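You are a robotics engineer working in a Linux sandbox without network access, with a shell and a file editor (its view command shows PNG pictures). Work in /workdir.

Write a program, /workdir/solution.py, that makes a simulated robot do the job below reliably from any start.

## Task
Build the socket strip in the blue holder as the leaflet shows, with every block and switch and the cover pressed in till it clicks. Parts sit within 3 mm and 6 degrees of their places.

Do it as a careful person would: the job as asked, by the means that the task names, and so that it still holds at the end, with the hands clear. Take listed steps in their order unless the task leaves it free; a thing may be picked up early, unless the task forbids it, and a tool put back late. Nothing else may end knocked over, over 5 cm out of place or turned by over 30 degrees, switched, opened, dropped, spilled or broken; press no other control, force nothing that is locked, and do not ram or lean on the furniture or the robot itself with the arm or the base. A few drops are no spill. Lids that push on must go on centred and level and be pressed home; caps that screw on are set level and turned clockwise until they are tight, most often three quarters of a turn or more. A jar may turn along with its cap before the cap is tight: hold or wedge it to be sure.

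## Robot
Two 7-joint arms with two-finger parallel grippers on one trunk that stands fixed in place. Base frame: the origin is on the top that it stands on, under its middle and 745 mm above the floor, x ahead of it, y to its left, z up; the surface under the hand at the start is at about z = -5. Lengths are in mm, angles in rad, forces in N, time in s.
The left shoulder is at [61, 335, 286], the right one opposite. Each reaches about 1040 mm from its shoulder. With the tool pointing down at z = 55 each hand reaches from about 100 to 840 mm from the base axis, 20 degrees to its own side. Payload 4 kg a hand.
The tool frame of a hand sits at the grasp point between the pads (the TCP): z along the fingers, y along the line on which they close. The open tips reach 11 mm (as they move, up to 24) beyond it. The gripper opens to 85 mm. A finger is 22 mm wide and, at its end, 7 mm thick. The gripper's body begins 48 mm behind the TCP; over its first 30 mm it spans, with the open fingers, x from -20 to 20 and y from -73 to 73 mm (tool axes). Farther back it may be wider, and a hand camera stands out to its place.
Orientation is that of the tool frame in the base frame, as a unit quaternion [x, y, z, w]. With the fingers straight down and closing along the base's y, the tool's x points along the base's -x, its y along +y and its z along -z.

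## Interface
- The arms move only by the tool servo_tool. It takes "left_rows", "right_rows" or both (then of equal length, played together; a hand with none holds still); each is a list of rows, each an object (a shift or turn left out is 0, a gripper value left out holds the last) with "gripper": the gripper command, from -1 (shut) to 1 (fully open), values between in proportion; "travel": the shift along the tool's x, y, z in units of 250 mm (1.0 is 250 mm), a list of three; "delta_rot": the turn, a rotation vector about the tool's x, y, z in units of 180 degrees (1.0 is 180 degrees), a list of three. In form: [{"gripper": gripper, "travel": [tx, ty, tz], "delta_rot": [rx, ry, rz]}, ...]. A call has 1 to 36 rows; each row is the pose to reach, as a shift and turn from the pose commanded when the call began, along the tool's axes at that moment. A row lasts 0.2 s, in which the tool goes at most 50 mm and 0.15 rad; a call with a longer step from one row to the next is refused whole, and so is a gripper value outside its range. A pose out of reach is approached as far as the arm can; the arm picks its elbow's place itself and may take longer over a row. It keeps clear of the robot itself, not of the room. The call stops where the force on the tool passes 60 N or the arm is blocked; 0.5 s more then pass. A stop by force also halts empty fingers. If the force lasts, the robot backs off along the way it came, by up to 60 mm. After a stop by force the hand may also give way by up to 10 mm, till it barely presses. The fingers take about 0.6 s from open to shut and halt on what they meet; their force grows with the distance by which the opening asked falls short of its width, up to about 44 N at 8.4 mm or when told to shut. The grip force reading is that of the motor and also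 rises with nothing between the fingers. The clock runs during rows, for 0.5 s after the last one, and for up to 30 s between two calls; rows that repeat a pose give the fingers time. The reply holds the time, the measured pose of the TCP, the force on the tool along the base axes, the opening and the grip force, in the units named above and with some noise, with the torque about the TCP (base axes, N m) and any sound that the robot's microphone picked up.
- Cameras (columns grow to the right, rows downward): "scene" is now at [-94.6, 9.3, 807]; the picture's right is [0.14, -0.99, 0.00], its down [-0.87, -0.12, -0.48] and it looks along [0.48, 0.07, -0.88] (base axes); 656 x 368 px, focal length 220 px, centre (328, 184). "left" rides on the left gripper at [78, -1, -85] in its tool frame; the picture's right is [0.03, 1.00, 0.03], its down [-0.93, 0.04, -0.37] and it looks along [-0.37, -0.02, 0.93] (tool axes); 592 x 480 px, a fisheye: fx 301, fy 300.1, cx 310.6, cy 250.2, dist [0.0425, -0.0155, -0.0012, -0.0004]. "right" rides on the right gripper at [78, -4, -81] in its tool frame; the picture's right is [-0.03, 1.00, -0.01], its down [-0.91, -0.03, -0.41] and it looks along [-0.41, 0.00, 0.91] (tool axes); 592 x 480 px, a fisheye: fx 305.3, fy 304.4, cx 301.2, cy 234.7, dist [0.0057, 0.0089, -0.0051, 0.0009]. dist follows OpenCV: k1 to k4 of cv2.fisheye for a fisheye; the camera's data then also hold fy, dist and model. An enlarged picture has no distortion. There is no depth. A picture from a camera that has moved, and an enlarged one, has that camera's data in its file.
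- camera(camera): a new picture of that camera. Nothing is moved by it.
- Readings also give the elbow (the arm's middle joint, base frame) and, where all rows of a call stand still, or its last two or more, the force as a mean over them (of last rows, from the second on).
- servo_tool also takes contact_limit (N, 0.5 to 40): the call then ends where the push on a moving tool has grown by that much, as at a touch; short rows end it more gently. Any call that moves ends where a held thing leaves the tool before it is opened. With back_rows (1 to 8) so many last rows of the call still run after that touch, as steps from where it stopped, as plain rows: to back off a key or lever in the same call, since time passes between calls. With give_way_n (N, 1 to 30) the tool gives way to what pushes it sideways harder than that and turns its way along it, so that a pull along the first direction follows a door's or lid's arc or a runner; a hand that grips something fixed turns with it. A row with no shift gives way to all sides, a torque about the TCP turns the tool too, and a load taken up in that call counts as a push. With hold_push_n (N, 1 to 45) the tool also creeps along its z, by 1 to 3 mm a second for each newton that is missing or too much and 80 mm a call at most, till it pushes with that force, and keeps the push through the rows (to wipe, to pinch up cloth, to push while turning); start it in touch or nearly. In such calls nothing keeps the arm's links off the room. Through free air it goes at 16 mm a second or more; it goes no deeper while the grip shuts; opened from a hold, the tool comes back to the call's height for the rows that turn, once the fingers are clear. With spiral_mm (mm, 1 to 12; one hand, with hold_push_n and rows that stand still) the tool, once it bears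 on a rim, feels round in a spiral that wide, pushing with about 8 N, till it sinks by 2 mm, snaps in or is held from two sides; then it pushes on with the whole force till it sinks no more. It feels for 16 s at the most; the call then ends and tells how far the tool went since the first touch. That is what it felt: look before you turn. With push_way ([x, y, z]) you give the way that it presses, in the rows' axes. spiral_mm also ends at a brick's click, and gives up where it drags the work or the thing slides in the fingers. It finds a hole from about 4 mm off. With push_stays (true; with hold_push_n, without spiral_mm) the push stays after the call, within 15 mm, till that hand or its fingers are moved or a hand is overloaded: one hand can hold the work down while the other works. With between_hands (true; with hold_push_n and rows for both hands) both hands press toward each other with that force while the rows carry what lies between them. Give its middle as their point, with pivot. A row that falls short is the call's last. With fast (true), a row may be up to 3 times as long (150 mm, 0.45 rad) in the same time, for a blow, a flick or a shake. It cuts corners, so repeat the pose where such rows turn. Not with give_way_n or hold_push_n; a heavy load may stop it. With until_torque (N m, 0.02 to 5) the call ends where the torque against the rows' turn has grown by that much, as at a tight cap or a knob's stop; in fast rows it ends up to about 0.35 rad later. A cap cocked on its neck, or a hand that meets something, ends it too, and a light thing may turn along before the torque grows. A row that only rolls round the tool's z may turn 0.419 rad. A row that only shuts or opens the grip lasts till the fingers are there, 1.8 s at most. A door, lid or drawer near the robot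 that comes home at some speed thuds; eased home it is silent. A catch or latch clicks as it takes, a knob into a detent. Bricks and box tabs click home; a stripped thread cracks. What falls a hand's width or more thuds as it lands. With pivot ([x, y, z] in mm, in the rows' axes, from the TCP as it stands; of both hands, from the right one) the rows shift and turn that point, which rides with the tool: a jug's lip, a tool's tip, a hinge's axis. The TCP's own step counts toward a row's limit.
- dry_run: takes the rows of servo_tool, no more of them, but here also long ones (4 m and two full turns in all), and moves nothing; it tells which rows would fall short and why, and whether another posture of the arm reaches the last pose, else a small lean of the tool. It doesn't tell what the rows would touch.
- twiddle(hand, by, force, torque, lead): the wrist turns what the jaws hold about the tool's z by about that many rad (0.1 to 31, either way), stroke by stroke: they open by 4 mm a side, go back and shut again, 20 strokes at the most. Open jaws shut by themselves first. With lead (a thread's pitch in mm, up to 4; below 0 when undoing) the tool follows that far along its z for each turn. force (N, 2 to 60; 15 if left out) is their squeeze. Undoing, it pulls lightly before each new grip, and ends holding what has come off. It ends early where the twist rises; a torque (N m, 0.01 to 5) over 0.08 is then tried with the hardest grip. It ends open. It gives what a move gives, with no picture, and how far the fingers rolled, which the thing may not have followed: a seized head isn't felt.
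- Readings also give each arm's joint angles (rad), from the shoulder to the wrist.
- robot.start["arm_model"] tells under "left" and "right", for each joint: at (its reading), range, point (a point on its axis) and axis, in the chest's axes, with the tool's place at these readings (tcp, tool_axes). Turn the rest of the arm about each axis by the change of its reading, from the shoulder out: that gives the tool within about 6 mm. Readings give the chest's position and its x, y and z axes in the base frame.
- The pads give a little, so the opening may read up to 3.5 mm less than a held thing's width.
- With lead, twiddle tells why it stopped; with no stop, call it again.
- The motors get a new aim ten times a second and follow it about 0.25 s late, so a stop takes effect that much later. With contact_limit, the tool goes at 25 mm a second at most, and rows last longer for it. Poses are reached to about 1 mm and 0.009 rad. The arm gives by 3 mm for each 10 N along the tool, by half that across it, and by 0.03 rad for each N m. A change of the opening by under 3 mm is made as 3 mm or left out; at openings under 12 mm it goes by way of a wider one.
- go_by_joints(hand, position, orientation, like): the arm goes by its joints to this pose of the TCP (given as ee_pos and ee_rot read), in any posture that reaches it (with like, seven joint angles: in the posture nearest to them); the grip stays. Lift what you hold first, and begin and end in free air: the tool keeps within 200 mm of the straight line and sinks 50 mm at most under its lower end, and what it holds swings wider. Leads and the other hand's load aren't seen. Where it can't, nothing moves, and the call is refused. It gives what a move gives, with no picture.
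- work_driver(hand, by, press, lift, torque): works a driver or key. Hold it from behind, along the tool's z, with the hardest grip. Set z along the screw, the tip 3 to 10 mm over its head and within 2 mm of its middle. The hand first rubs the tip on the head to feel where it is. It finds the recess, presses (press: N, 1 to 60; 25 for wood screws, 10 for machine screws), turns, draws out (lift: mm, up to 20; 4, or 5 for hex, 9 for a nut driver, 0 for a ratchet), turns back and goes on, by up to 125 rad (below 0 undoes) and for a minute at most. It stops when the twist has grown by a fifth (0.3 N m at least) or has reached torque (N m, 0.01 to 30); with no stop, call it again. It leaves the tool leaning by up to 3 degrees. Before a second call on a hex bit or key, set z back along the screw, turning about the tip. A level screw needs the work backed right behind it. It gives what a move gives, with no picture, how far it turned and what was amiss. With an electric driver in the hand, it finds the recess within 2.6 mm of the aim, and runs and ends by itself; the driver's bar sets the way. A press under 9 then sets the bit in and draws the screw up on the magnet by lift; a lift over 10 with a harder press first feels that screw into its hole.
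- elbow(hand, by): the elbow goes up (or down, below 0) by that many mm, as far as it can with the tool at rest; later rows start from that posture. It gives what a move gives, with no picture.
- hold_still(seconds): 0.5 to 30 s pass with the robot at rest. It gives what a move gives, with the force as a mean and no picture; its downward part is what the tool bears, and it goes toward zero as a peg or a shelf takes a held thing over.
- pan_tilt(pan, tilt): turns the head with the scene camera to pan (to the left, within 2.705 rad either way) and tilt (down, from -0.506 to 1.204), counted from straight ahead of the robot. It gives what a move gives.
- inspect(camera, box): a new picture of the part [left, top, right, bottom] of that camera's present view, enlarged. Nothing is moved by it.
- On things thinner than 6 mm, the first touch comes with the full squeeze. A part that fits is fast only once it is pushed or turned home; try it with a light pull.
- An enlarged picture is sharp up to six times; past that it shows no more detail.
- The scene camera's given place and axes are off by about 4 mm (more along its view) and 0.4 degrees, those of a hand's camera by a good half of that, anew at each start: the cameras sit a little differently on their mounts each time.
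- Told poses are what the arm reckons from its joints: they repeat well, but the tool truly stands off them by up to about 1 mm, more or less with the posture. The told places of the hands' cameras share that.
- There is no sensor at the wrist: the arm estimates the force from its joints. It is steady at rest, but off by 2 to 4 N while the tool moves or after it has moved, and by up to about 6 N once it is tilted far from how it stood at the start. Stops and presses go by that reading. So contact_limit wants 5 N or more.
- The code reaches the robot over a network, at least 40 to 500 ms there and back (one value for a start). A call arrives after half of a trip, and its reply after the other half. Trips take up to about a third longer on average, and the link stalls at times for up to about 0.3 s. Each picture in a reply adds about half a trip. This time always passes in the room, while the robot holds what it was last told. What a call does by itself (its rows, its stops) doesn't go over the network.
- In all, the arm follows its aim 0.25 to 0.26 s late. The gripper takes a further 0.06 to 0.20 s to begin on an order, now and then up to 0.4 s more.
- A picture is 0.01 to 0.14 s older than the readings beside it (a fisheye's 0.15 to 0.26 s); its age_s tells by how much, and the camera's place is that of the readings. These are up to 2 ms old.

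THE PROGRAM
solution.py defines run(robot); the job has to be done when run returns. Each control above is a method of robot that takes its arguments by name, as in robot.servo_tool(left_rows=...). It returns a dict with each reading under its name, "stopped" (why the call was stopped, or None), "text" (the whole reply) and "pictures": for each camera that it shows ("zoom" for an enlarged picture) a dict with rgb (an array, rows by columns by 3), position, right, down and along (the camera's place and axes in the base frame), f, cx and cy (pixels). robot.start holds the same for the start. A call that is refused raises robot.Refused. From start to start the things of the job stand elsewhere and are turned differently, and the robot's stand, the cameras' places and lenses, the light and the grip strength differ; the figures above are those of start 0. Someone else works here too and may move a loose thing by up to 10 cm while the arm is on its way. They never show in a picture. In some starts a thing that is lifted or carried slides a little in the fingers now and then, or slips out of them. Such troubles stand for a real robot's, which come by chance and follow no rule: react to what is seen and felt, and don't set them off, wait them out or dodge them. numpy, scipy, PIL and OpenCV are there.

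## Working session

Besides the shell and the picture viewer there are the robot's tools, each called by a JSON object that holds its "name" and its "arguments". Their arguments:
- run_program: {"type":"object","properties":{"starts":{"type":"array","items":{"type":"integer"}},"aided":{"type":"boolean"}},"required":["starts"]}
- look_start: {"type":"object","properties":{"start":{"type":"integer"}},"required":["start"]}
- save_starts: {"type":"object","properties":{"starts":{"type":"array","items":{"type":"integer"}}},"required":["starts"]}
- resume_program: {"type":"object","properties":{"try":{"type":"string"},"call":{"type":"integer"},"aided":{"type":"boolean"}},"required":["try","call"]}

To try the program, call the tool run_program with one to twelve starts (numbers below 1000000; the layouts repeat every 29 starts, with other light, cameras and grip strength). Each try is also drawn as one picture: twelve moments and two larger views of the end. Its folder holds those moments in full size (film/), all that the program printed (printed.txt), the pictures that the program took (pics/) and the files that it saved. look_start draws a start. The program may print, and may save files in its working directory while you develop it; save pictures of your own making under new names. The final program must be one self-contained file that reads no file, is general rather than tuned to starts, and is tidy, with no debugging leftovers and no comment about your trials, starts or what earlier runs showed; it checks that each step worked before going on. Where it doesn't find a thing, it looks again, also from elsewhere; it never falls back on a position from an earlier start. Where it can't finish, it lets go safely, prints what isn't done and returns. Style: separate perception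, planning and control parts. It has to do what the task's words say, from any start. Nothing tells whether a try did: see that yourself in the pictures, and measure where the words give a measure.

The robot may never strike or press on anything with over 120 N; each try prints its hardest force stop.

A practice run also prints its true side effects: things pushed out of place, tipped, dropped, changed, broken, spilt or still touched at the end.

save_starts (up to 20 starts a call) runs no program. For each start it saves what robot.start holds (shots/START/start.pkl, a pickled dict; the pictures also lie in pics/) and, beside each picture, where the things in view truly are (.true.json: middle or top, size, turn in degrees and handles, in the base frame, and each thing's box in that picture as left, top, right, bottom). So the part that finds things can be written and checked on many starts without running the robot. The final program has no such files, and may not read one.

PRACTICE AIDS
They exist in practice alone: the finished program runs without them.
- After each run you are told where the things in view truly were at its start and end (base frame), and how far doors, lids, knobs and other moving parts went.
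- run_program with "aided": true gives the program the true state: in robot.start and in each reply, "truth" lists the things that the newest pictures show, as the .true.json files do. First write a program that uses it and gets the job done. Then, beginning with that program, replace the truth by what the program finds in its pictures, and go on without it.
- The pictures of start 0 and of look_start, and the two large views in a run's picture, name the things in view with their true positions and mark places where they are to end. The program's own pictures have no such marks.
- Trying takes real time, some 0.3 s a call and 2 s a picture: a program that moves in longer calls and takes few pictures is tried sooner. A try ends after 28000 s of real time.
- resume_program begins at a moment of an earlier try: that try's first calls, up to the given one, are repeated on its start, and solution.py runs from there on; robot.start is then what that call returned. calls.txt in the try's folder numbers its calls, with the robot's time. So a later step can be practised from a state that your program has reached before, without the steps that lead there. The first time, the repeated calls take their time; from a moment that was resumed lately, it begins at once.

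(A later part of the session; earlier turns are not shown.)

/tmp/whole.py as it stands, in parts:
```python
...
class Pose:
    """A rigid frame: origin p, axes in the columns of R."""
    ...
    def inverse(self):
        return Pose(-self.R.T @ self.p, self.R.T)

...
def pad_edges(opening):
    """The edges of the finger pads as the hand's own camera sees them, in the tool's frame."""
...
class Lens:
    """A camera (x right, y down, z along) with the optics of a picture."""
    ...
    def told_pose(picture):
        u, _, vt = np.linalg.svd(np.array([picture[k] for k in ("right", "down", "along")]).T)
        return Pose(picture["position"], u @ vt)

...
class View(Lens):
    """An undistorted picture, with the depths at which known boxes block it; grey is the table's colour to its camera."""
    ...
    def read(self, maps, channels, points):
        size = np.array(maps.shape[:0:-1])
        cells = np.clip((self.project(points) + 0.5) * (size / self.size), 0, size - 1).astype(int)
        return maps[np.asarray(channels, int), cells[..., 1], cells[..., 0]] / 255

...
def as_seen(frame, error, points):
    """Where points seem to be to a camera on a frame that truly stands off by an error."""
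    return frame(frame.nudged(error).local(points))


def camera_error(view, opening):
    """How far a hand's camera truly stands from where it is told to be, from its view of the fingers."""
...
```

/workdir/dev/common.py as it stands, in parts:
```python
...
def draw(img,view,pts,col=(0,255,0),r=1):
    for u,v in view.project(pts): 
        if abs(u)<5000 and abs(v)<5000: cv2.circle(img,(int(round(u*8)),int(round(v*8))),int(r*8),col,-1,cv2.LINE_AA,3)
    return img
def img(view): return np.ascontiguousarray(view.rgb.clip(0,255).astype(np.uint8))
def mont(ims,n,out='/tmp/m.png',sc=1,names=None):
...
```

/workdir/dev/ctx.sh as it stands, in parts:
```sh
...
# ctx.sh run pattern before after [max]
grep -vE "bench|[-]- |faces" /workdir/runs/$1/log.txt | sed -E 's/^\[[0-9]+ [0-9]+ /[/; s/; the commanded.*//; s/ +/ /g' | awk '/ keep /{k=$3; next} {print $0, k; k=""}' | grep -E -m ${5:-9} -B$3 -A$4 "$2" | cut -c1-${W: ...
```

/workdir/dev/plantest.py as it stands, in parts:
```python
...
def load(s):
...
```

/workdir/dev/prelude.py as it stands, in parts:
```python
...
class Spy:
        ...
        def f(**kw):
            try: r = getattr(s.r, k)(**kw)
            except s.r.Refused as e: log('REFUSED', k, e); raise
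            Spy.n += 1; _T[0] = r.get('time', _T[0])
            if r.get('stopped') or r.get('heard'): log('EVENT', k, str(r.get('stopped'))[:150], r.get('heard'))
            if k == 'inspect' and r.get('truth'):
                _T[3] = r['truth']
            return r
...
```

{"name": "run_program", "arguments": {"starts": [115,117,122,144,146,151,175,180,133,124]}}

```text
start 115: the program ran to its end; ended at 1688 s after 1031 calls; force stops 0; side effects: none; picture: runs/052_start115/film.png
truly, at the start (base frame, mm): brass contact rail middle [260.0, 435.0, 6.0], turned -84.0 degrees; brass contact rail middle [292.0, 439.0, 6.0], turned -84.0 degrees; mains connector middle [261.0, 624.0, 3.0], turned -78.0 degrees; fuse carrier middle [160.0, 209.0, -1.0], turned -42.0 degrees; overload breaker middle [255.0, 124.0, 2.0], turned 20.0 degrees; pilot lamp middle [210.0, 104.0, -1.0], turned -56.0 degrees; red rocker switch middle [48.0, 130.0, 0.0], turned 82.0 degrees; outlet block middle [204.0, 47.0, 9.0], turned -149.0 degrees; yellow rocker switch middle [445.0, 53.0, 0.0], turned -151.0 degrees; outlet block middle [403.0, 198.0, 9.0], turned 111.0 degrees; green rocker switch middle [381.0, 104.0, 0.0], turned 8.0 degrees; outlet block middle [431.0, -46.0, 9.0], turned -58.0 degrees; blue rocker switch middle [102.0, -2.0, 0.0], turned 53.0 degrees; outlet block middle [301.0, 183.0, 9.0], turned 6.0 degrees; charger block middle [226.0, 161.0, 3.0], turned -171.0 degrees; socket strip cover middle [359.0, 451.0, 9.0], turned -81.0 degrees
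truly, at the end (base frame, mm): brass contact rail middle [211.0, 430.0, 10.0], turned -84.0 degrees; brass contact rail middle [169.0, 426.0, 10.0], turned -84.0 degrees; mains connector middle [174.0, 584.0, 17.0], turned -84.0 degrees; fuse carrier middle [176.0, 564.0, 17.0], turned 96.0 degrees; overload breaker middle [178.0, 545.0, 18.0], turned -84.0 degrees; pilot lamp middle [180.0, 526.0, 17.0], turned -84.0 degrees; red rocker switch middle [182.0, 510.0, 18.0], turned -84.0 degrees; outlet block middle [191.0, 421.0, 17.0], turned -84.0 degrees; yellow rocker switch middle [188.0, 451.0, 18.0], turned -84.0 degrees; outlet block middle [203.0, 304.0, 17.0], turned -84.0 degrees; green rocker switch middle [194.0, 392.0, 19.0], turned -85.0 degrees; outlet block middle [197.0, 362.0, 17.0], turned -84.0 degrees; blue rocker switch middle [200.0, 333.0, 18.0], turned -84.0 degrees; outlet block middle [185.0, 480.0, 18.0], turned 96.0 degrees; charger block middle [206.0, 272.0, 17.0], turned -84.0 degrees; socket strip cover middle [190.0, 428.0, 16.0], turned -84.0 degrees
The socket strip is built.

start 117: the program ran to its end; ended at 2049 s after 1202 calls; force stops 0; side effects: none; picture: runs/052_start117/film.png
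truly, at the start (base frame, mm): brass contact rail middle [243.0, 428.0, 8.0], turned -84.0 degrees; brass contact rail middle [278.0, 432.0, 8.0], turned -84.0 degrees; mains connector middle [237.0, -13.0, 5.0], turned -63.0 degrees; fuse carrier middle [171.0, -132.0, 0.0], turned 11.0 degrees; overload breaker middle [391.0, -10.0, 3.0], turned -178.0 degrees; pilot lamp middle [200.0, 73.0, 0.0], turned 57.0 degrees; red rocker switch middle [75.0, 69.0, 1.0], turned 137.0 degrees; outlet block middle [294.0, 199.0, 11.0], turned -149.0 degrees; yellow rocker switch middle [445.0, -68.0, 1.0], turned 169.0 degrees; outlet block middle [356.0, 61.0, 11.0], turned 96.0 degrees; green rocker switch middle [274.0, 244.0, 1.0], turned -159.0 degrees; outlet block middle [550.0, -79.0, 11.0], turned 176.0 degrees; blue rocker switch middle [181.0, 161.0, 1.0], turned -27.0 degrees; outlet block middle [290.0, 74.0, 11.0], turned -91.0 degrees; charger block middle [292.0, 657.0, 4.0], turned 26.0 degrees; socket strip cover middle [354.0, 411.0, 10.0], turned -80.0 degrees
truly, at the end (base frame, mm): brass contact rail middle [196.0, 424.0, 12.0], turned -84.0 degrees; brass contact rail middle [151.0, 420.0, 12.0], turned -84.0 degrees; mains connector middle [157.0, 590.0, 19.0], turned -84.0 degrees; overload breaker middle [161.0, 548.0, 21.0], turned 96.0 degrees; pilot lamp middle [163.0, 527.0, 19.0], turned -84.0 degrees; outlet block middle [174.0, 414.0, 19.0], turned -85.0 degrees; yellow rocker switch middle [171.0, 446.0, 21.0], turned -84.0 degrees; outlet block middle [181.0, 350.0, 19.0], turned 96.0 degrees; green rocker switch middle [178.0, 382.0, 21.0], turned 96.0 degrees; outlet block middle [168.0, 477.0, 20.0], turned 96.0 degrees; blue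 rocker switch middle [184.0, 319.0, 21.0], turned 96.0 degrees; outlet block middle [187.0, 287.0, 19.0], turned 96.0 degrees; charger block middle [191.0, 252.0, 19.0], turned -84.0 degrees; socket strip cover middle [174.0, 422.0, 19.0], turned -84.0 degrees; red glazed pot middle [273.0, -473.0, 16.0], turned -38.0 degrees; socket strip base middle [174.0, 422.0, 5.0], turned -84.0 degrees
The socket strip is built.

start 122: the program ran to its end; ended at 1985 s after 1082 calls; force stops 0; side effects: none; picture: runs/052_start122/film.png
truly, at the start (base frame, mm): brass contact rail middle [250.0, 303.0, 6.0], turned -85.0 degrees; brass contact rail middle [284.0, 306.0, 6.0], turned -85.0 degrees; mains connector middle [360.0, -111.0, 3.0], turned -114.0 degrees; fuse carrier middle [381.0, -2.0, -2.0], turned 96.0 degrees; overload breaker middle [311.0, 134.0, 1.0], turned 90.0 degrees; pilot lamp middle [193.0, 26.0, -2.0], turned -141.0 degrees; red rocker switch middle [330.0, 79.0, -1.0], turned -54.0 degrees; outlet block middle [59.0, 116.0, 9.0], turned -34.0 degrees; yellow rocker switch middle [240.0, -52.0, -1.0], turned -64.0 degrees; outlet block middle [134.0, -205.0, 9.0], turned 23.0 degrees; green rocker switch middle [387.0, 70.0, -1.0], turned 173.0 degrees; outlet block middle [272.0, 29.0, 9.0], turned 84.0 degrees; blue rocker switch middle [116.0, 135.0, -1.0], turned -25.0 degrees; outlet block middle [183.0, -76.0, 9.0], turned 178.0 degrees; charger block middle [262.0, 494.0, 2.0], turned -150.0 degrees; socket strip cover middle [381.0, 329.0, 9.0], turned 89.0 degrees
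truly, at the end (base frame, mm): brass contact rail middle [158.0, 294.0, 10.0], turned -85.0 degrees; brass contact rail middle [203.0, 298.0, 10.0], turned -85.0 degrees; mains connector middle [166.0, 461.0, 17.0], turned 95.0 degrees; fuse carrier middle [167.0, 439.0, 18.0], turned -85.0 degrees; overload breaker middle [169.0, 420.0, 19.0], turned 95.0 degrees; pilot lamp middle [171.0, 400.0, 17.0], turned 5.0 degrees; red rocker switch middle [173.0, 382.0, 19.0], turned -84.0 degrees; outlet block middle [192.0, 165.0, 17.0], turned -86.0 degrees; yellow rocker switch middle [178.0, 320.0, 18.0], turned -86.0 degrees; outlet block middle [181.0, 289.0, 17.0], turned -84.0 degrees; green rocker switch middle [184.0, 258.0, 19.0], turned -85.0 degrees; outlet block middle [176.0, 351.0, 18.0], turned 95.0 degrees; blue rocker switch middle [190.0, 195.0, 18.0], turned -85.0 degrees; outlet block middle [187.0, 227.0, 17.0], turned -85.0 degrees; charger block middle [195.0, 131.0, 17.0], turned 94.0 degrees; socket strip cover middle [181.0, 297.0, 17.0], turned -85.0 degrees
The socket strip is built.

start 144: the program ran to its end; ended at 1756 s after 1022 calls; force stops 0; side effects: none; picture: runs/052_start144/film.png
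truly, at the start (base frame, mm): brass contact rail middle [260.0, 435.0, 6.0], turned -84.0 degrees; brass contact rail middle [292.0, 439.0, 6.0], turned -84.0 degrees; mains connector middle [261.0, 624.0, 3.0], turned -78.0 degrees; fuse carrier middle [160.0, 209.0, -1.0], turned -42.0 degrees; overload breaker middle [255.0, 124.0, 2.0], turned 20.0 degrees; pilot lamp middle [210.0, 104.0, -1.0], turned -56.0 degrees; red rocker switch middle [48.0, 130.0, 0.0], turned 82.0 degrees; outlet block middle [204.0, 47.0, 9.0], turned -149.0 degrees; yellow rocker switch middle [445.0, 53.0, 0.0], turned -151.0 degrees; outlet block middle [403.0, 198.0, 9.0], turned 111.0 degrees; green rocker switch middle [381.0, 104.0, 0.0], turned 8.0 degrees; outlet block middle [431.0, -46.0, 9.0], turned -58.0 degrees; blue rocker switch middle [102.0, -2.0, 0.0], turned 53.0 degrees; outlet block middle [301.0, 183.0, 9.0], turned 6.0 degrees; charger block middle [226.0, 161.0, 3.0], turned -171.0 degrees; socket strip cover middle [359.0, 451.0, 9.0], turned -81.0 degrees
truly, at the end (base frame, mm): brass contact rail middle [211.0, 430.0, 10.0], turned -84.0 degrees; brass contact rail middle [169.0, 426.0, 10.0], turned -84.0 degrees; mains connector middle [174.0, 584.0, 17.0], turned -85.0 degrees; fuse carrier middle [176.0, 563.0, 17.0], turned 96.0 degrees; overload breaker middle [178.0, 545.0, 18.0], turned -84.0 degrees; pilot lamp middle [180.0, 526.0, 17.0], turned -174.0 degrees; red rocker switch middle [182.0, 509.0, 19.0], turned -84.0 degrees; outlet block middle [203.0, 303.0, 17.0], turned -83.0 degrees; yellow rocker switch middle [188.0, 450.0, 18.0], turned -84.0 degrees; outlet block middle [184.0, 480.0, 17.0], turned 96.0 degrees; green rocker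 switch middle [194.0, 391.0, 18.0], turned -84.0 degrees; outlet block middle [191.0, 421.0, 17.0], turned -84.0 degrees; blue rocker switch middle [200.0, 332.0, 18.0], turned -84.0 degrees; outlet block middle [197.0, 362.0, 17.0], turned 96.0 degrees; charger block middle [206.0, 272.0, 17.0], turned -84.0 degrees; socket strip cover middle [190.0, 428.0, 16.0], turned -84.0 degrees
The socket strip is built.

start 146: the program ran to its end; ended at 1772 s after 1076 calls; force stops 0; side effects: none; picture: runs/052_start146/film.png
truly, at the start (base frame, mm): brass contact rail middle [243.0, 428.0, 8.0], turned -84.0 degrees; brass contact rail middle [278.0, 432.0, 8.0], turned -84.0 degrees; mains connector middle [237.0, -13.0, 5.0], turned -63.0 degrees; fuse carrier middle [171.0, -132.0, 0.0], turned 11.0 degrees; overload breaker middle [391.0, -10.0, 3.0], turned -178.0 degrees; pilot lamp middle [200.0, 73.0, 0.0], turned 57.0 degrees; red rocker switch middle [75.0, 69.0, 1.0], turned 137.0 degrees; outlet block middle [294.0, 199.0, 11.0], turned -149.0 degrees; yellow rocker switch middle [445.0, -68.0, 1.0], turned 169.0 degrees; outlet block middle [356.0, 61.0, 11.0], turned 96.0 degrees; green rocker switch middle [274.0, 244.0, 1.0], turned -159.0 degrees; outlet block middle [550.0, -79.0, 11.0], turned 176.0 degrees; blue rocker switch middle [181.0, 161.0, 1.0], turned -27.0 degrees; outlet block middle [290.0, 74.0, 11.0], turned -91.0 degrees; charger block middle [292.0, 657.0, 4.0], turned 26.0 degrees; socket strip cover middle [354.0, 411.0, 10.0], turned -80.0 degrees
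truly, at the end (base frame, mm): brass contact rail middle [151.0, 419.0, 12.0], turned -84.0 degrees; brass contact rail middle [196.0, 423.0, 12.0], turned -84.0 degrees; mains connector middle [156.0, 589.0, 19.0], turned -83.0 degrees; fuse carrier middle [159.0, 567.0, 19.0], turned -85.0 degrees; overload breaker middle [161.0, 547.0, 21.0], turned 96.0 degrees; pilot lamp middle [163.0, 527.0, 19.0], turned -84.0 degrees; red rocker switch middle [165.0, 509.0, 21.0], turned 96.0 degrees; outlet block middle [168.0, 477.0, 19.0], turned -85.0 degrees; yellow rocker switch middle [171.0, 445.0, 21.0], turned -83.0 degrees; outlet block middle [181.0, 350.0, 19.0], turned 95.0 degrees; green rocker switch middle [177.0, 381.0, 21.0], turned 96.0 degrees; outlet block middle [187.0, 286.0, 19.0], turned 96.0 degrees; blue rocker switch middle [184.0, 318.0, 21.0], turned 96.0 degrees; outlet block middle [174.0, 414.0, 19.0], turned -84.0 degrees; charger block middle [191.0, 252.0, 19.0], turned -85.0 degrees; socket strip cover middle [173.0, 421.0, 19.0], turned -84.0 degrees
The socket strip is built.

start 151: the program ran to its end; ended at 2864 s after 1578 calls; force stops 0; side effects: none; picture: runs/052_start151/film.png
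truly, at the start (base frame, mm): brass contact rail middle [250.0, 303.0, 6.0], turned -85.0 degrees; brass contact rail middle [284.0, 306.0, 6.0], turned -85.0 degrees; mains connector middle [360.0, -111.0, 3.0], turned -114.0 degrees; fuse carrier middle [381.0, -2.0, -2.0], turned 96.0 degrees; overload breaker middle [311.0, 134.0, 1.0], turned 90.0 degrees; pilot lamp middle [193.0, 26.0, -2.0], turned -141.0 degrees; red rocker switch middle [330.0, 79.0, -1.0], turned -54.0 degrees; outlet block middle [59.0, 116.0, 9.0], turned -34.0 degrees; yellow rocker switch middle [240.0, -52.0, -1.0], turned -64.0 degrees; outlet block middle [134.0, -205.0, 9.0], turned 23.0 degrees; green rocker switch middle [387.0, 70.0, -1.0], turned 173.0 degrees; outlet block middle [272.0, 29.0, 9.0], turned 84.0 degrees; blue rocker switch middle [116.0, 135.0, -1.0], turned -25.0 degrees; outlet block middle [183.0, -76.0, 9.0], turned 178.0 degrees; charger block middle [262.0, 494.0, 2.0], turned -150.0 degrees; socket strip cover middle [381.0, 329.0, 9.0], turned 89.0 degrees
truly, at the end (base frame, mm): brass contact rail middle [158.0, 296.0, 10.0], turned -85.0 degrees; brass contact rail middle [202.0, 299.0, 10.0], turned -85.0 degrees; mains connector middle [166.0, 462.0, 17.0], turned 95.0 degrees; fuse carrier middle [167.0, 440.0, 17.0], turned -85.0 degrees; overload breaker middle [169.0, 421.0, 19.0], turned 95.0 degrees; red rocker switch middle [173.0, 383.0, 19.0], turned -85.0 degrees; outlet block middle [192.0, 165.0, 17.0], turned -85.0 degrees; yellow rocker switch middle [178.0, 321.0, 19.0], turned -85.0 degrees; outlet block middle [181.0, 290.0, 17.0], turned -85.0 degrees; green rocker switch middle [184.0, 258.0, 19.0], turned -85.0 degrees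; outlet block middle [186.0, 227.0, 17.0], turned 95.0 degrees; blue rocker switch middle [189.0, 196.0, 19.0], turned -85.0 degrees; outlet block middle [175.0, 352.0, 17.0], turned 95.0 degrees; charger block middle [195.0, 132.0, 17.0], turned 95.0 degrees; socket strip cover middle [180.0, 297.0, 17.0], turned -85.0 degrees; red glazed pot middle [272.0, -589.0, 16.0], turned -29.0 degrees
The socket strip is built.

start 175: the program ran to its end; ended at 1688 s after 1031 calls; force stops 0; side effects: none; picture: runs/052_start175/film.png
truly, at the start (base frame, mm): brass contact rail middle [243.0, 428.0, 8.0], turned -84.0 degrees; brass contact rail middle [278.0, 432.0, 8.0], turned -84.0 degrees; mains connector middle [237.0, -13.0, 5.0], turned -63.0 degrees; fuse carrier middle [171.0, -132.0, 0.0], turned 11.0 degrees; overload breaker middle [391.0, -10.0, 3.0], turned -178.0 degrees; pilot lamp middle [200.0, 73.0, 0.0], turned 57.0 degrees; red rocker switch middle [75.0, 69.0, 1.0], turned 137.0 degrees; outlet block middle [294.0, 199.0, 11.0], turned -149.0 degrees; yellow rocker switch middle [445.0, -68.0, 1.0], turned 169.0 degrees; outlet block middle [356.0, 61.0, 11.0], turned 96.0 degrees; green rocker switch middle [274.0, 244.0, 1.0], turned -159.0 degrees; outlet block middle [550.0, -79.0, 11.0], turned 176.0 degrees; blue rocker switch middle [181.0, 161.0, 1.0], turned -27.0 degrees; outlet block middle [290.0, 74.0, 11.0], turned -91.0 degrees; charger block middle [292.0, 657.0, 4.0], turned 26.0 degrees; socket strip cover middle [354.0, 411.0, 10.0], turned -80.0 degrees
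truly, at the end (base frame, mm): brass contact rail middle [196.0, 425.0, 12.0], turned -84.0 degrees; brass contact rail middle [151.0, 420.0, 12.0], turned -84.0 degrees; mains connector middle [157.0, 590.0, 19.0], turned -84.0 degrees; outlet block middle [168.0, 477.0, 19.0], turned -84.0 degrees; outlet block middle [188.0, 287.0, 19.0], turned -84.0 degrees; green rocker switch middle [178.0, 382.0, 21.0], turned 96.0 degrees; outlet block middle [181.0, 350.0, 19.0], turned 96.0 degrees; blue rocker switch middle [184.0, 318.0, 21.0], turned 95.0 degrees; outlet block middle [175.0, 414.0, 19.0], turned -84.0 degrees; charger block middle [191.0, 252.0, 19.0], turned -84.0 degrees; socket strip cover middle [174.0, 421.0, 19.0], turned -84.0 degrees; red glazed pot middle [273.0, -473.0, 16.0], turned -38.0 degrees; socket strip base middle [174.0, 421.0, 5.0], turned -84.0 degrees; green banded branch middle [285.0, -299.0, 31.0], turned 144.0 degrees; blue banded branch middle [372.0, -297.0, 31.0], turned 71.0 degrees; leaflet middle [608.0, -578.0, 126.0], turned -91.0 degrees
The socket strip is built.

start 180: the program ran to its end; ended at 3677 s after 1655 calls; force stops 0; side effects: none; picture: runs/052_start180/film.png
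truly, at the start (base frame, mm): brass contact rail middle [250.0, 303.0, 6.0], turned -85.0 degrees; brass contact rail middle [284.0, 306.0, 6.0], turned -85.0 degrees; mains connector middle [360.0, -111.0, 3.0], turned -114.0 degrees; fuse carrier middle [381.0, -2.0, -2.0], turned 96.0 degrees; overload breaker middle [311.0, 134.0, 1.0], turned 90.0 degrees; pilot lamp middle [193.0, 26.0, -2.0], turned -141.0 degrees; red rocker switch middle [330.0, 79.0, -1.0], turned -54.0 degrees; outlet block middle [59.0, 116.0, 9.0], turned -34.0 degrees; yellow rocker switch middle [240.0, -52.0, -1.0], turned -64.0 degrees; outlet block middle [134.0, -205.0, 9.0], turned 23.0 degrees; green rocker switch middle [387.0, 70.0, -1.0], turned 173.0 degrees; outlet block middle [272.0, 29.0, 9.0], turned 84.0 degrees; blue rocker switch middle [116.0, 135.0, -1.0], turned -25.0 degrees; outlet block middle [183.0, -76.0, 9.0], turned 178.0 degrees; charger block middle [262.0, 494.0, 2.0], turned -150.0 degrees; socket strip cover middle [381.0, 329.0, 9.0], turned 89.0 degrees
truly, at the end (base frame, mm): brass contact rail middle [203.0, 299.0, 10.0], turned -85.0 degrees; brass contact rail middle [159.0, 294.0, 10.0], turned -85.0 degrees; mains connector middle [167.0, 462.0, 20.0], turned 95.0 degrees; fuse carrier middle [168.0, 440.0, 17.0], turned 95.0 degrees; overload breaker middle [170.0, 420.0, 19.0], turned 97.0 degrees; pilot lamp middle [171.0, 401.0, 17.0], turned 6.0 degrees; red rocker switch middle [180.0, 383.0, 21.0], turned -85.0 degrees; outlet block middle [193.0, 165.0, 17.0], turned -84.0 degrees; yellow rocker switch middle [240.0, -52.0, -1.0], turned -64.0 degrees; outlet block middle [187.0, 227.0, 17.0], turned -85.0 degrees; green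 rocker switch middle [387.0, 70.0, -1.0], turned 173.0 degrees; outlet block middle [181.0, 289.0, 17.0], turned -85.0 degrees; blue rocker switch middle [116.0, 135.0, -1.0], turned -25.0 degrees; outlet block middle [176.0, 351.0, 17.0], turned 95.0 degrees; charger block middle [262.0, 494.0, 2.0], turned -150.0 degrees; socket strip cover middle [381.0, 329.0, 9.0], turned 89.0 degrees
Stopped: no way to bring the red switch to its seat.
Not done: charger, red switch, yellow switch, green switch, blue switch, cover.

start 133: the simulator could not run this start; take another

start 124: the program ran to its end; ended at 2127 s after 1055 calls; force stops 0; side effects: none; picture: runs/052_start124/film.png
truly, at the start (base frame, mm): brass contact rail middle [299.0, 250.0, 7.0], turned -94.0 degrees; brass contact rail middle [331.0, 248.0, 7.0], turned -94.0 degrees; mains connector middle [157.0, -152.0, 4.0], turned 134.0 degrees; fuse carrier middle [80.0, -106.0, 0.0], turned -34.0 degrees; overload breaker middle [195.0, -43.0, 3.0], turned 21.0 degrees; pilot lamp middle [204.0, 34.0, 0.0], turned -23.0 degrees; red rocker switch middle [487.0, -170.0, 1.0], turned 26.0 degrees; outlet block middle [214.0, 492.0, 10.0], turned -115.0 degrees; yellow rocker switch middle [124.0, -250.0, 1.0], turned -94.0 degrees; outlet block middle [356.0, 10.0, 10.0], turned 55.0 degrees; green rocker switch middle [104.0, 48.0, 1.0], turned 101.0 degrees; outlet block middle [283.0, -14.0, 10.0], turned 178.0 degrees; blue rocker switch middle [310.0, -92.0, 1.0], turned 11.0 degrees; outlet block middle [284.0, -163.0, 10.0], turned 113.0 degrees; charger block middle [354.0, -190.0, 3.0], turned -123.0 degrees; socket strip cover middle [420.0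, 235.0, 10.0], turned -98.0 degrees
truly, at the end (base frame, mm): brass contact rail middle [249.0, 253.0, 11.0], turned -94.0 degrees; brass contact rail middle [208.0, 257.0, 11.0], turned -94.0 degrees; mains connector middle [240.0, 411.0, 18.0], turned -94.0 degrees; overload breaker middle [237.0, 372.0, 20.0], turned 86.0 degrees; pilot lamp middle [236.0, 354.0, 18.0], turned 86.0 degrees; red rocker switch middle [234.0, 337.0, 19.0], turned -94.0 degrees; outlet block middle [223.0, 190.0, 18.0], turned 85.0 degrees; outlet block middle [228.0, 249.0, 18.0], turned 86.0 degrees; green rocker switch middle [225.0, 219.0, 19.0], turned -94.0 degrees; outlet block middle [232.0, 307.0, 18.0], turned -94.0 degrees; blue rocker switch middle [221.0, 160.0, 19.0], turned -94.0 degrees; outlet block middle [219.0, 131.0, 18.0], turned 86.0 degrees; charger block middle [217.0, 99.0, 18.0], turned -94.0 degrees; socket strip cover middle [228.0, 256.0, 17.0], turned -94.0 degrees; green banded branch middle [207.0, -477.0, 37.0], turned 134.0 degrees; blue banded branch middle [306.0, -492.0, 37.0], turned 61.0 degrees
The socket strip is built.
```

```bash
cd /workdir && for r in 151 180; do echo == $r; grep -E "route|SETBACK|groped|proud|insert|\] press|caught|stray .* True" runs/052_start$r/log.txt | sed 's/; the commanded.*//; s/\[\([0-9]*\) [0-9]* \(c[0-9]*\)\]/\2/' | awk '/route/{n=split($0,a,"\\), \\("); if(n>2) next} {print}' | cut -c1-130 | sed -n '8,200p' | head -${N:-95}; done
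```

```text
== 151
c149 press right 7.0 [-10.9    0.    11.51]
c160 proud -1.38
c189 route mains 63.14 2 [('l', 20, 30, 3, 254, -146), ('l', 20, 30, 3, 166, 460)]
c213 insert 11.85 4.85 [-0.02  0.18  6.99]
c216 press left 20.0 [10.29  0.   20.95]
c231 proud -1.48
c258 route fuse 93.45 2 [('l', 27, 28, 13, 362, -20), ('l', 27, 28, 13, 167, 443)]
c281 insert 11.85 4.85 [ 0.19 -0.57  6.38]
c282 groped [-1.11 -0.47 -1.02] True
c330 route breaker 83.77 2 [('l', 27, 18, 4, 362, -20), ('l', 27, 18, 4, 169, 421)]
c353 insert 11.85 4.85 [0.07 0.14 6.45]
c356 press left 27.0 [ 9.74  0.   24.88]
c369 proud -1.84
c400 route lamp 129.05 2 [('l', 33, 12, 13, 362, -20), ('l', 33, 12, 13, 171, 402)]
c420 insert 11.85 4.85 [0.04 0.07 6.19]
c421 groped [ 0.34  0.37 -0.81] True
c423 route outlet 66.98 2 [('r', 10, 38, 3, 184, -75), ('r', 10, 38, 3, 176, 353)]
c445 insert 11.85 4.85 [ 0.43 -0.16  8.03]
c448 press left 27.0 [-0.   -9.74 22.17]
c463 proud -1.43
c463 route outlet 80.19 2 [('r', 20, 32, 4, 135, -204), ('r', 20, 32, 4, 182, 290)]
c493 insert 11.85 4.85 [-0.46 -0.65  8.63]
c496 press right 7.0 [ -0.   -10.9   18.53]
c515 proud -1.43
c515 route outlet 41.0 2 [('r', 0, 38, 3, 273, 30), ('r', 0, 38, 3, 186, 228)]
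c538 insert 11.85 4.85 [0.09 0.1  7.59]
c541 press right 0.0 [ 0.    0.   17.19]
c556 proud -0.57
c556 route outlet 43.88 3 [('r', 0, 32, 2, 60, 116), ('r', 0, 32, 2, 193, 165)]
c577 insert 11.85 4.85 [-0.42  0.11  8.22]
c580 press right 0.0 [ 0.    0.   17.19]
c598 proud -1.07
c626 route red switch 120.82 2 [('l', 33, 24, 5, 362, -38), ('l', 33, 24, 5, 173, 383)]
c658 insert 11.85 4.85 [-0.02  0.14  6.75]
c661 press left 27.0 [-0.   -9.74 24.88]
c674 proud -1.24
c699 route yellow switch 72.82 2 [('r', 10, 15, 8, 398, -92), ('r', 10, 15, 8, 179, 320)]
c719 SETBACK the right arm fell short: stopped (right hand): the held thing left the tool
c763 stray yellow switch 4 [223.29 289.55  17.68] [-0.   -0.7   0.71] True
c788 route yellow switch 97.66 2 [('r', 10, 15, 8, 290, 34), ('r', 10, 15, 8, 179, 320)]
c812 insert 11.85 6.5 [-0.18 -0.05  8.18]
c815 press left 27.0 [-0.   -9.74 24.88]
c830 proud -1.44
c856 route green switch 67.96 2 [('r', 0, 15, 7, 398, -128), ('r', 0, 15, 7, 185, 258)]
c876 SETBACK the right arm fell short: stopped (right hand): the held thing left the tool
c965 stray green switch 4 [256.17 399.18  12.5 ] [ 1.   -0.02 -0.04] True
c988 route green switch 67.33 2 [('r', 10, 15, 8, 344, -20), ('r', 10, 15, 8, 185, 258)]
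c1013 insert 11.85 9.0 [ 0.06  0.54 10.1 ]
c1016 press right 7.0 [ -0.   -10.9   21.24]
c1029 proud 3.86
c1029 press right 14.0 [-10.64   0.    22.56]
c1042 proud 3.98
c1042 press right 0.0 [ 0.   0.  19.9]
c1057 proud -0.88
c1087 route blue switch 47.9 2 [('r', 0, 15, 7, 344, 52), ('r', 0, 15, 7, 190, 197)]
c1110 insert 11.85 6.0 [0.02 0.29 7.27]
c1113 press right 0.0 [ 0.   0.  19.9]
c1124 proud -0.68
c1139 SETBACK the fingers missed the charger
c1198 route charger 43.34 2 [('l', 0, 24, 5, 218, -74), ('l', 0, 24, 5, 195, 132)]
c1222 insert 11.85 4.85 [-0.26 -0.04  6.95]
c1225 press left 7.0 [-10.9    0.    18.53]
c1241 proud -1.73
c1241 route cover 94.19 3 [('l', 27, 58, 16, 381, 329), ('l', 27, 58, 16, 181, 297)]
c1285 SETBACK the base is not where it was
c1315 route cover 116.06 2 [('l', 27, 58, 16, 380, 329), ('l', 27, 58, 16, 181, 297)]
c1356 SETBACK the base is not where it was
c1386 route cover 132.32 103 [('l', 40, 58, 8, 380, 329), ('l', 40, 58, 8, 181, 297)]
c1413 SETBACK the cover has slipped
c1443 route cover 135.56 156 [('l', 27, 58, 16, 381, 329), ('l', 27, 58, 16, 181, 297)]
c1480 SETBACK the cover has slipped
c1510 route cover 139.71 168 [('l', 40, 58, 2, 381, 328), ('l', 40, 58, 2, 181, 297)]
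c1555 insert 11.85 3.85 [-0.09  0.31  3.66]
c1557 press right 20.0 [-10.91   0.    18.75]
c1572 proud -0.68
== 180
c137 insert 11.89 1.89 [ 0.03 -0.35  1.73]
c139 press right 7.0 [-10.9    0.    11.54]
c150 proud -1.06
c179 route mains 63.21 2 [('l', 20, 30, 3, 254, -146), ('l', 20, 30, 3, 165, 462)]
c202 insert 11.89 4.89 [-0.14  0.75  7.69]
c205 press left 20.0 [10.29  0.   21.  ]
c218 proud -5.01
c218 SETBACK the mains does not go home
c266 stray mains 4 [166.41 459.09  18.1 ] [0.85 0.02 0.53] True
c292 route mains 79.29 2 [('l', 20, 22, 3, 344, -92), ('l', 20, 22, 3, 164, 465)]
c318 insert 11.89 4.89 [0.35 0.09 7.64]
c321 press left 20.0 [ -0.   -10.29  21.  ]
c341 proud 6.49
c341 press left 20.0 [ -0.   -10.29  21.  ]
c359 proud 6.49
c359 press left 20.0 [ 7.28 -7.28 21.  ]
c380 proud 6.89
c380 SETBACK the mains does not go home
c425 stray mains 4 [161.88 461.96  23.72] [-0.    0.36  0.93] True
c448 route mains 75.22 2 [('l', 27, 22, 3, 38, 466), ('l', 27, 22, 3, 168, 466)]
c471 insert 11.89 4.89 [ 0.49 -0.1   6.11]
c474 press left 20.0 [10.29  0.   21.  ]
c492 proud 0.29
c521 route fuse 93.4 2 [('l', 27, 28, 13, 362, -20), ('l', 27, 28, 13, 171, 443)]
c546 SETBACK the base is not where it was
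c577 route fuse 114.95 3 [('l', 27, 28, 13, 362, -15), ('l', 27, 28, 13, 171, 443)]
c603 SETBACK the base is not where it was
c634 route fuse 136.02 2 [('l', 27, 28, 13, 360, -13), ('l', 27, 28, 13, 171, 443)]
c654 SETBACK the base is not where it was
c684 route fuse 154.54 3 [('l', 27, 28, 13, 358, -12), ('l', 27, 28, 13, 171, 443)]
c706 SETBACK the base is not where it was
c736 route fuse 175.4 2 [('l', 27, 28, 13, 356, -11), ('l', 27, 28, 13, 171, 443)]
c759 SETBACK the base is not where it was
c789 route fuse 163.14 2 [('r', 27, 28, 6, 354, -9), ('r', 27, 28, 6, 171, 443)]
c814 insert 11.89 4.89 [-0.33  0.91  8.31]
c815 groped [ 0.17 -3.09 -0.59] True
c846 route breaker 101.11 2 [('l', 27, 18, 4, 362, -20), ('l', 27, 18, 4, 169, 420)]
c869 insert 11.89 4.89 [ 0.25  0.57 11.49]
c870 groped [0.45 3.77 7.69] False
c872 press left 27.0 [ 9.74  0.   24.95]
c886 proud -0.88
c919 route lamp 127.03 2 [('l', 33, 12, 13, 326, -110), ('l', 33, 12, 13, 169, 402)]
c942 insert 11.89 4.89 [ 0.54  0.77 10.37]
c943 groped [ 1.14 -0.03 -0.23] True
c945 route outlet 67.32 2 [('r', 10, 38, 3, 183, -74), ('r', 10, 38, 3, 173, 355)]
c966 insert 11.89 4.89 [-0.51 -0.46  8.11]
c969 press left 27.0 [-0.   -9.74 22.23]
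c989 proud -0.56
c989 route outlet 64.01 2 [('r', 0, 38, 3, 272, 31), ('r', 0, 38, 3, 183, 292)]
c1011 insert 11.89 4.89 [-0.48  0.15 10.31]
c1016 press right 0.0 [ 0.    0.   17.25]
c1037 proud 7.1
c1037 press right 7.0 [ -0.   -10.9   18.59]
c1058 proud 4.84
c1058 press right 14.0 [-10.64   0.    19.91]
c1075 proud -0.04
c1075 route outlet 68.13 2 [('r', 20, 32, 4, 134, -204), ('r', 20, 32, 4, 187, 227)]
c1096 insert 11.89 4.89 [-0.3   0.61  8.11]
c1099 press right 0.0 [ 0.    0.   17.25]
c1118 proud -0.8
c1118 route outlet 44.08 3 [('r', 0, 32, 2, 58, 116), ('r', 0, 32, 2, 193, 166)]
c1141 insert 11.89 4.89 [-0.4   0.63  7.87]
c1144 press right 0.0 [ 0.    0.   17.25]
c1163 proud -0.8
c1191 route red switch 124.67 2 [('l', 33, 24, 9, 380, -20), ('l', 33, 24, 9, 171, 383)]
c1218 insert 11.89 4.89 [0.69 0.39 9.14]
c1221 press left 27.0 [-0.   -9.74 24.95]
c1235 proud -6.28
c1235 SETBACK the red switch does not go home
c1280 stray red switch 4 [178.31 383.2   16.79] [ 0.02 -0.73  0.68] True
c1280 SETBACK no way to bring the red switch to its seat
c1329 stray red switch 4 [178.03 384.64  18.66] [ 0.   -0.72  0.7 ] True
c1329 SETBACK no way to bring the red switch to its seat
c1374 stray red switch 4 [178.58 384.02  15.8 ] [0.   0.73 0.68] True
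c1374 SETBACK no way to bring the red switch to its seat
c1421 stray red switch 4 [178.73 385.31  18.07] [0.02 0.69 0.73] True
c1421 SETBACK no way to bring the red switch to its seat
c1466 stray red switch 4 [178.7  384.26  15.06] [-0.01  0.73  0.68] True
c1466 SETBACK no way to bring the red switch to its seat
c1513 stray red switch 4 [177.71 383.73  20.59] [ 0.   -0.72  0.7 ] True
c1513 SETBACK no way to bring the red switch to its seat
c1558 stray red switch 4 [179.77 382.5   17.53] [0.   0.7  0.71] True
c1558 SETBACK no way to bring the red switch to its seat
c1606 stray red switch 4 [178.23 384.79  18.2 ] [ 0.01 -0.71  0.7 ] True
c1606 SETBACK no way to bring the red switch to its seat
c1651 stray red switch 4 [179.21 384.25  16.96] [0.04 0.69 0.72] True
c1651 SETBACK no way to bring the red switch to its seat
```

```bash
cd /workdir; grep -E "\] cal|\] base|keep.*base|\] hold" runs/052_start180/log.txt | sed 's/\[\([0-9]*\) [0-9]* \(c[0-9]*\)\]/\2/' | awk '/keep/{k=$3;next}{print $0,(/ base /?k:"")}' | cut -c1-150 | head -52; echo; grep -E "\] cal|\] base" runs/052_start151/log.txt | sed 's/\[\([0-9]*\) [0-9]* \(c[0-9]*\)\]/\2/' | cut -c1-100 | sed -n '1,10p;30,40p'
```

```text
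c13 cal right [ 1.08  0.35  0.22  0.   -0.    0.  ] 0.99 
c28 cal left [-0.84  0.93 -3.25 -0.    0.    0.  ] 0.63 
c82 hold [(0.96, [0.2, 0.1, 0.0], -0.0), (0.91, [4.7, 0.0, 2.4], 1.5)] 
c88 base 3 0.66 [ 0.76 -1.73 -0.  ] -84.75 at [180.15 296.49  10.3 ] k006base
c125 hold [(0.93, [0.0, 0.1, 0.0], 0.0), (0.85, [-0.2, 0.1, -1.1], 0.7)] 
c131 base 3 0.49 [-0.02  0.51 -0.  ] -84.78 at [180.13 297.    10.3 ] k009base
c171 hold [(0.68, [-0.4, -0.4, -0.0], 0.0), (0.65, [2.5, -0.0, -2.1], -2.3)] 
c195 hold [(0.47, [-0.1, -0.1, -0.1], 0.0), (0.56, [-4.5, -0.3, 5.7], 7.8)] 
c197 base 1 0.45 [-1.09  1.59  0.  ] -84.71 at [179.04 298.6   10.3 ] k015base
c209 base 1 0.35 [-0.43  0.94  0.  ] -84.85 at [178.61 299.54  10.3 ] k016base
c284 hold [(0.73, [-0.1, 0.0, -0.1], 1.2), (0.65, [-0.1, 0.0, -0.1], 1.3)] 
c313 hold [(0.37, [-0.0, 0.0, -0.0], 0.1), (0.46, [-4.2, -0.5, 5.6], 7.3)] 
c315 base 1 0.4 [ 3.23 -1.15 -0.  ] -84.79 at [181.83 298.39  10.3 ] k023base
c325 base 1 0.45 [1.51 0.03 0.  ] -84.84 at [183.35 298.42  10.3 ] k024base
c345 base 1 0.46 [ 0.13 -0.1  -0.  ] -84.9 at [183.47 298.33  10.3 ] k025base
c363 base 1 0.39 [-0.74  2.38  0.  ] -84.92 at [182.73 300.71  10.3 ] k026base
c440 hold [(0.59, [-0.0, -0.0, -0.0], 0.1), (0.61, [3.5, -0.3, -2.5], -0.2)] 
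c463 hold [(0.39, [0.3, -0.0, 0.2], 0.4), (0.46, [-6.6, -0.6, 7.2], -3.1)] 
c465 base 1 0.6 [ 1.56 -0.95 -0.  ] -84.67 at [184.29 299.76  10.3 ] k033base
c478 base 1 0.27 [-0.72  0.15  0.  ] -84.81 at [183.57 299.91  10.3 ] k034base
c513 hold [(0.6, [0.3, -0.4, 0.0], 1.6), (0.64, [4.0, 0.0, -6.5], -0.5)] 
c539 hold [(0.61, [-0.0, -0.0, -0.1], 0.7), (0.68, [2.9, 0.1, -4.2], 0.5)] 
c541 base 1 0.19 [-1.2   0.75  0.  ] -85.13 at [182.37 300.66  10.3 ] k041base
c593 hold [(0.6, [-0.6, -0.0, -0.1], -1.6), (0.69, [-9.6, -0.4, 8.0], -5.0)] 
c595 base 1 0.23 [-0.84  1.06  0.  ] -84.94 at [182.73 300.97  10.3 ] k045base
c646 hold [(0.61, [0.1, -0.1, 0.3], -0.5), (0.7, [0.5, -0.2, -4.1], -0.4)] 
c648 base 1 0.21 [-1.5   0.85  0.  ] -84.97 at [182.07 300.76  10.3 ] k049base
c699 hold [(0.56, [-0.3, -0.1, -0.1], -0.0), (0.69, [-9.0, -0.6, 7.3], -4.3)] 
c701 base 1 0.21 [-0.89  1.09  0.  ] -84.97 at [182.68 301.    10.3 ] k053base
c749 hold [(0.6, [-0.6, -0.1, -0.1], -2.0), (0.71, [0.9, -0.1, -3.9], -0.3)] 
c751 base 1 0.23 [-0.74  1.18  0.  ] -84.92 at [182.83 301.09  10.3 ] k057base
c806 hold [(0.96, [0.3, -0.0, -0.1], 0.2), (0.89, [0.4, 0.0, -0.3], 0.1)] 
c808 base 1 0.39 [-2.92 -3.5  -0.  ] -84.67 at [180.65 296.41  10.3 ] k061base
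c838 hold [(0.82, [-0.1, -0.0, 0.3], 0.1), (0.73, [-0.3, -0.0, 0.5], 0.1)] 
c861 hold [(0.48, [-0.1, -0.0, -0.1], 0.6), (0.58, [-0.3, -0.1, -2.2], 1.8)] 
c863 base 1 0.32 [-1.91 -0.    0.  ] -84.83 at [178.74 296.4   10.3 ] k067base
c876 base 1 0.32 [0.11 1.88 0.  ] -84.67 at [178.85 298.28  10.3 ] k068base
c911 hold [(0.81, [0.0, -0.3, 0.4], -0.2), (0.79, [-0.6, -0.2, -0.5], 0.6)] 
c936 hold [(0.65, [-0.4, 0.2, -0.1], -1.6), (0.58, [0.8, 0.1, -4.2], 6.9)] 
c938 base 1 0.36 [-0.2   2.22  0.  ] -84.56 at [178.65 300.51  10.3 ] k074base
c961 hold [(0.9, [-0.5, -0.0, -0.5], 0.3), (0.82, [-0.5, -0.0, -0.5], 0.3)] 
c963 base 1 0.41 [ 1.42 -2.19 -0.  ] -84.75 at [180.07 298.31  10.3 ] k077base
c975 base 1 0.3 [2.07 1.77 0.  ] -84.77 at [182.14 300.08  10.3 ] k078base
c1003 hold [(0.9, [-0.2, -0.0, -0.3], -0.1), (0.82, [-0.2, -0.0, -0.3], -0.1)] 
c1005 base 1 0.28 [-0.77 -2.1  -0.  ] -84.68 at [181.37 297.99  10.3 ] k081base
c1020 base 1 0.35 [-1.45  0.12  0.  ] -84.36 at [179.91 298.1   10.3 ] k082base
c1041 base 1 0.4 [-0.07  0.21  0.  ] -84.8 at [179.85 298.32  10.3 ] k083base
c1062 base 1 0.5 [ 0.42 -1.75 -0.  ] -84.7 at [180.26 296.57  10.3 ] k084base
c1088 hold [(0.84, [-0.6, -0.0, -0.4], 0.1), (0.76, [-0.6, -0.0, -0.4], 0.1)] 
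c1090 base 1 0.45 [-0.32  0.09 -0.  ] -84.73 at [179.94 296.66  10.3 ] k087base
c1103 base 1 0.35 [0.46 1.56 0.  ] -84.73 at [180.4  298.22  10.3 ] k088base
c1133 hold [(0.85, [-0.6, 0.0, -0.0], -0.1), (0.77, [-0.7, 0.0, 0.1], -0.1)] 

c13 cal right [ 2.13 -0.63 -0.44 -0.   -0.    0.  ] 0.99
c28 cal left [-2.18  1.21  4.61  0.    0.    0.  ] 0.98
c90 base 4 0.63 [-0.8  -0.74 -0.  ] -85.0 at [180.3  296.17  11.25]
c141 base 3 0.52 [ 0.02 -0.36 -0.  ] -84.97 at [180.32 295.82  11.25]
c207 base 1 0.49 [ 0.07  2.07 -0.  ] -84.8 at [180.39 297.89  11.25]
c220 base 1 0.48 [-0.09  2.36 -0.  ] -84.74 at [180.31 300.24  11.25]
c275 base 1 0.4 [-0.23 -2.42  0.  ] -84.83 at [180.08 297.83  11.25]
c347 base 1 0.52 [ 0.35  0.26 -0.  ] -84.7 at [180.43 298.08  11.25]
c360 base 1 0.46 [-0.08 -0.14  0.  ] -84.78 at [180.34 297.94  11.25]
c417 base 1 0.48 [ 0.24  0.16 -0.  ] -84.75 at [180.58 298.1   11.25]
c1229 base 1 0.58 [-0.32  0.5  -0.  ] -84.88 at [180.96 296.61  11.25]
c1274 base 3 0.0 [0. 0. 0.] -84.88 at [180.96 296.61  11.25]
c1348 base 3 0.0 [0. 0. 0.] -84.88 at [180.96 296.61  11.25]
c1549 base 3 0.63 [-0.68  0.42  0.  ] -84.95 at [180.28 297.03  11.25]
```

```bash
cd /workdir && grep -H "\] cal" runs/0[345]*/log.txt | awk '{print $NF,$1,$5}' | sed 's#runs/##; s#/log.txt:\[[0-9]*##' | sort -n | head -14; grep -h "\] cal" runs/0[345]*/log.txt | wc -l; ls runs/052_start180/pics | head -24; grep -h "\] cal" runs/0[345]*/log.txt | python -c "
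import sys,re,numpy as np
X=np.array([re.findall(r'\[([-\d. ]+)\]',l.split(']',1)[1])[0].split() for l in sys.stdin],float); print(X.mean(0),X.std(0))"
```

```text
0.63 052_start180 left
0.89 051_start115 right
0.9 052_start175 right
0.91 039_start12 left
0.93 039_start21 left
0.93 051_start113 left
0.93 051_start121 left
0.93 052_start115 right
0.94 042_start43 left
0.94 051_start114 left
0.94 051_start117 right
0.94 051_start121 right
0.94 051_start122 left
0.94 051_start123 left
105
000_left.json
000_left.png
000_right.json
000_right.png
000_scene.json
000_scene.png
001_left.json
001_left.png
002_right.json
002_right.png
006_scene.json
006_scene.png
008_scene.json
008_scene.png
015_zoom.json
015_zoom.png
017_zoom.json
017_zoom.png
021_zoom.json
021_zoom.png
025_zoom.json
025_zoom.png
029_zoom.json
029_zoom.png
[ 3.70476190e-01  2.36190476e-01 -3.16380952e-01  4.76190476e-04
 -3.80952381e-04 -1.90476190e-04] [1.27299675e+00 1.35007681e+00 2.90006671e+00 2.12958855e-03
 1.91426202e-03 1.36692382e-03]
```

```bash
cd /workdir && cat runs/052_start180/pics/029_zoom.json | tr -d ' \n' | cut -c1-600; echo; ls runs/052_start180/pics | sed -n '25,28p'; cat runs/052_start180/pics/001_left.json | tr -d ' \n' | cut -c1-500; echo; sed -n '26,31p' runs/052_start180/calls.txt
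```

```text
{"position":[300.8,-599.1,430.1],"right":[0.0018,-0.9307,-0.3658],"down":[-0.9758,-0.0819,0.2032],"along":[-0.2191,0.3566,-0.9082],"f":418.0,"cx":317.6,"cy":402.9,"age_s":0.225}

034_zoom.json
034_zoom.png
036_zoom.json
036_zoom.png
{"position":[330.5,593.1,422.1],"right":[-0.0856,0.9962,-0.0186],"down":[0.8765,0.0841,0.4739],"along":[0.4738,0.0243,-0.8804],"f":289.6,"cx":296.9,"cy":240.5,"fy":288.7,"dist":[0.0494,-0.0076,-0.001,0.0005],"model":"fisheye","age_s":0.17}

26 60.2 s servo_tool
27 61.4 s hold_still
28 61.6 s inspect
29 62.9 s hold_still
30 63.1 s inspect
31 73.8 s go_by_joints
```

{"name": "save_starts", "arguments": {"starts": [180,115,175,113,121,151,114,117,122,123]}}

```text
shots/180: start.pkl, pics/000_scene.true.json, pics/000_right.true.json, pics/000_left.true.json
shots/115: start.pkl, pics/000_scene.true.json, pics/000_right.true.json, pics/000_left.true.json
shots/175: start.pkl, pics/000_scene.true.json, pics/000_right.true.json, pics/000_left.true.json
shots/113: start.pkl, pics/000_scene.true.json, pics/000_right.true.json, pics/000_left.true.json
shots/121: start.pkl, pics/000_scene.true.json, pics/000_right.true.json, pics/000_left.true.json
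shots/151: start.pkl, pics/000_scene.true.json, pics/000_right.true.json, pics/000_left.true.json
shots/114: start.pkl, pics/000_scene.true.json, pics/000_right.true.json, pics/000_left.true.json
shots/117: start.pkl, pics/000_scene.true.json, pics/000_right.true.json, pics/000_left.true.json
shots/122: start.pkl, pics/000_scene.true.json, pics/000_right.true.json, pics/000_left.true.json
shots/123: start.pkl, pics/000_scene.true.json, pics/000_right.true.json, pics/000_left.true.json
```

```bash
cd /workdir && cat > dev/caltest.py <<'E'
exec(open('/workdir/dev/common.py').read())
def pic(f): return dict(json.load(open(f[:-4]+'.json')),rgb=cv2.imread(f)[...,::-1])
def calview(run,side):
    st=pickle.load(open(f'/workdir/shots/{run[9:]}/start.pkl','rb'))
    tool=Pose(st[side+'_ee_pos'],Rotation.from_quat(st[side+'_ee_rot']).as_matrix()); mount=tool.inverse()@Lens.told_pose(st['pictures'][side])
    Z=sorted(glob.glob(f'/workdir/runs/{run}/pics/0[0-4]?_zoom.png')); p=pic(Z[0 if side=='right' else 5])
    tool=Lens.told_pose(p)@mount.inverse(); return View(p,side,tool,mount)
def show(v,x,op=85.2):
    e=pad_edges(op); return draw(img(v),v,as_seen(v.camera,x,v.tool(e.points)),r=.8)
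if __name__=='__main__':
    ims=[]
    for run,side in (('052_start180','left'),('052_start180','right')):
        v=calview(run,side); x,sh=camera_error(v,85.2); print(x*[1,1,1,1e3,1e3,1e3],sh); ims+=[img(v),show(v,x)]
    mont(ims,1,sc=1.6)
E
python dev/caltest.py
```

```text
[-0.53  0.74 -3.62 -1.81  0.23  4.05] 0.617677094725621
[ 1.1   0.44  0.03  2.43 -0.22  4.23] 0.9900742488397278
```

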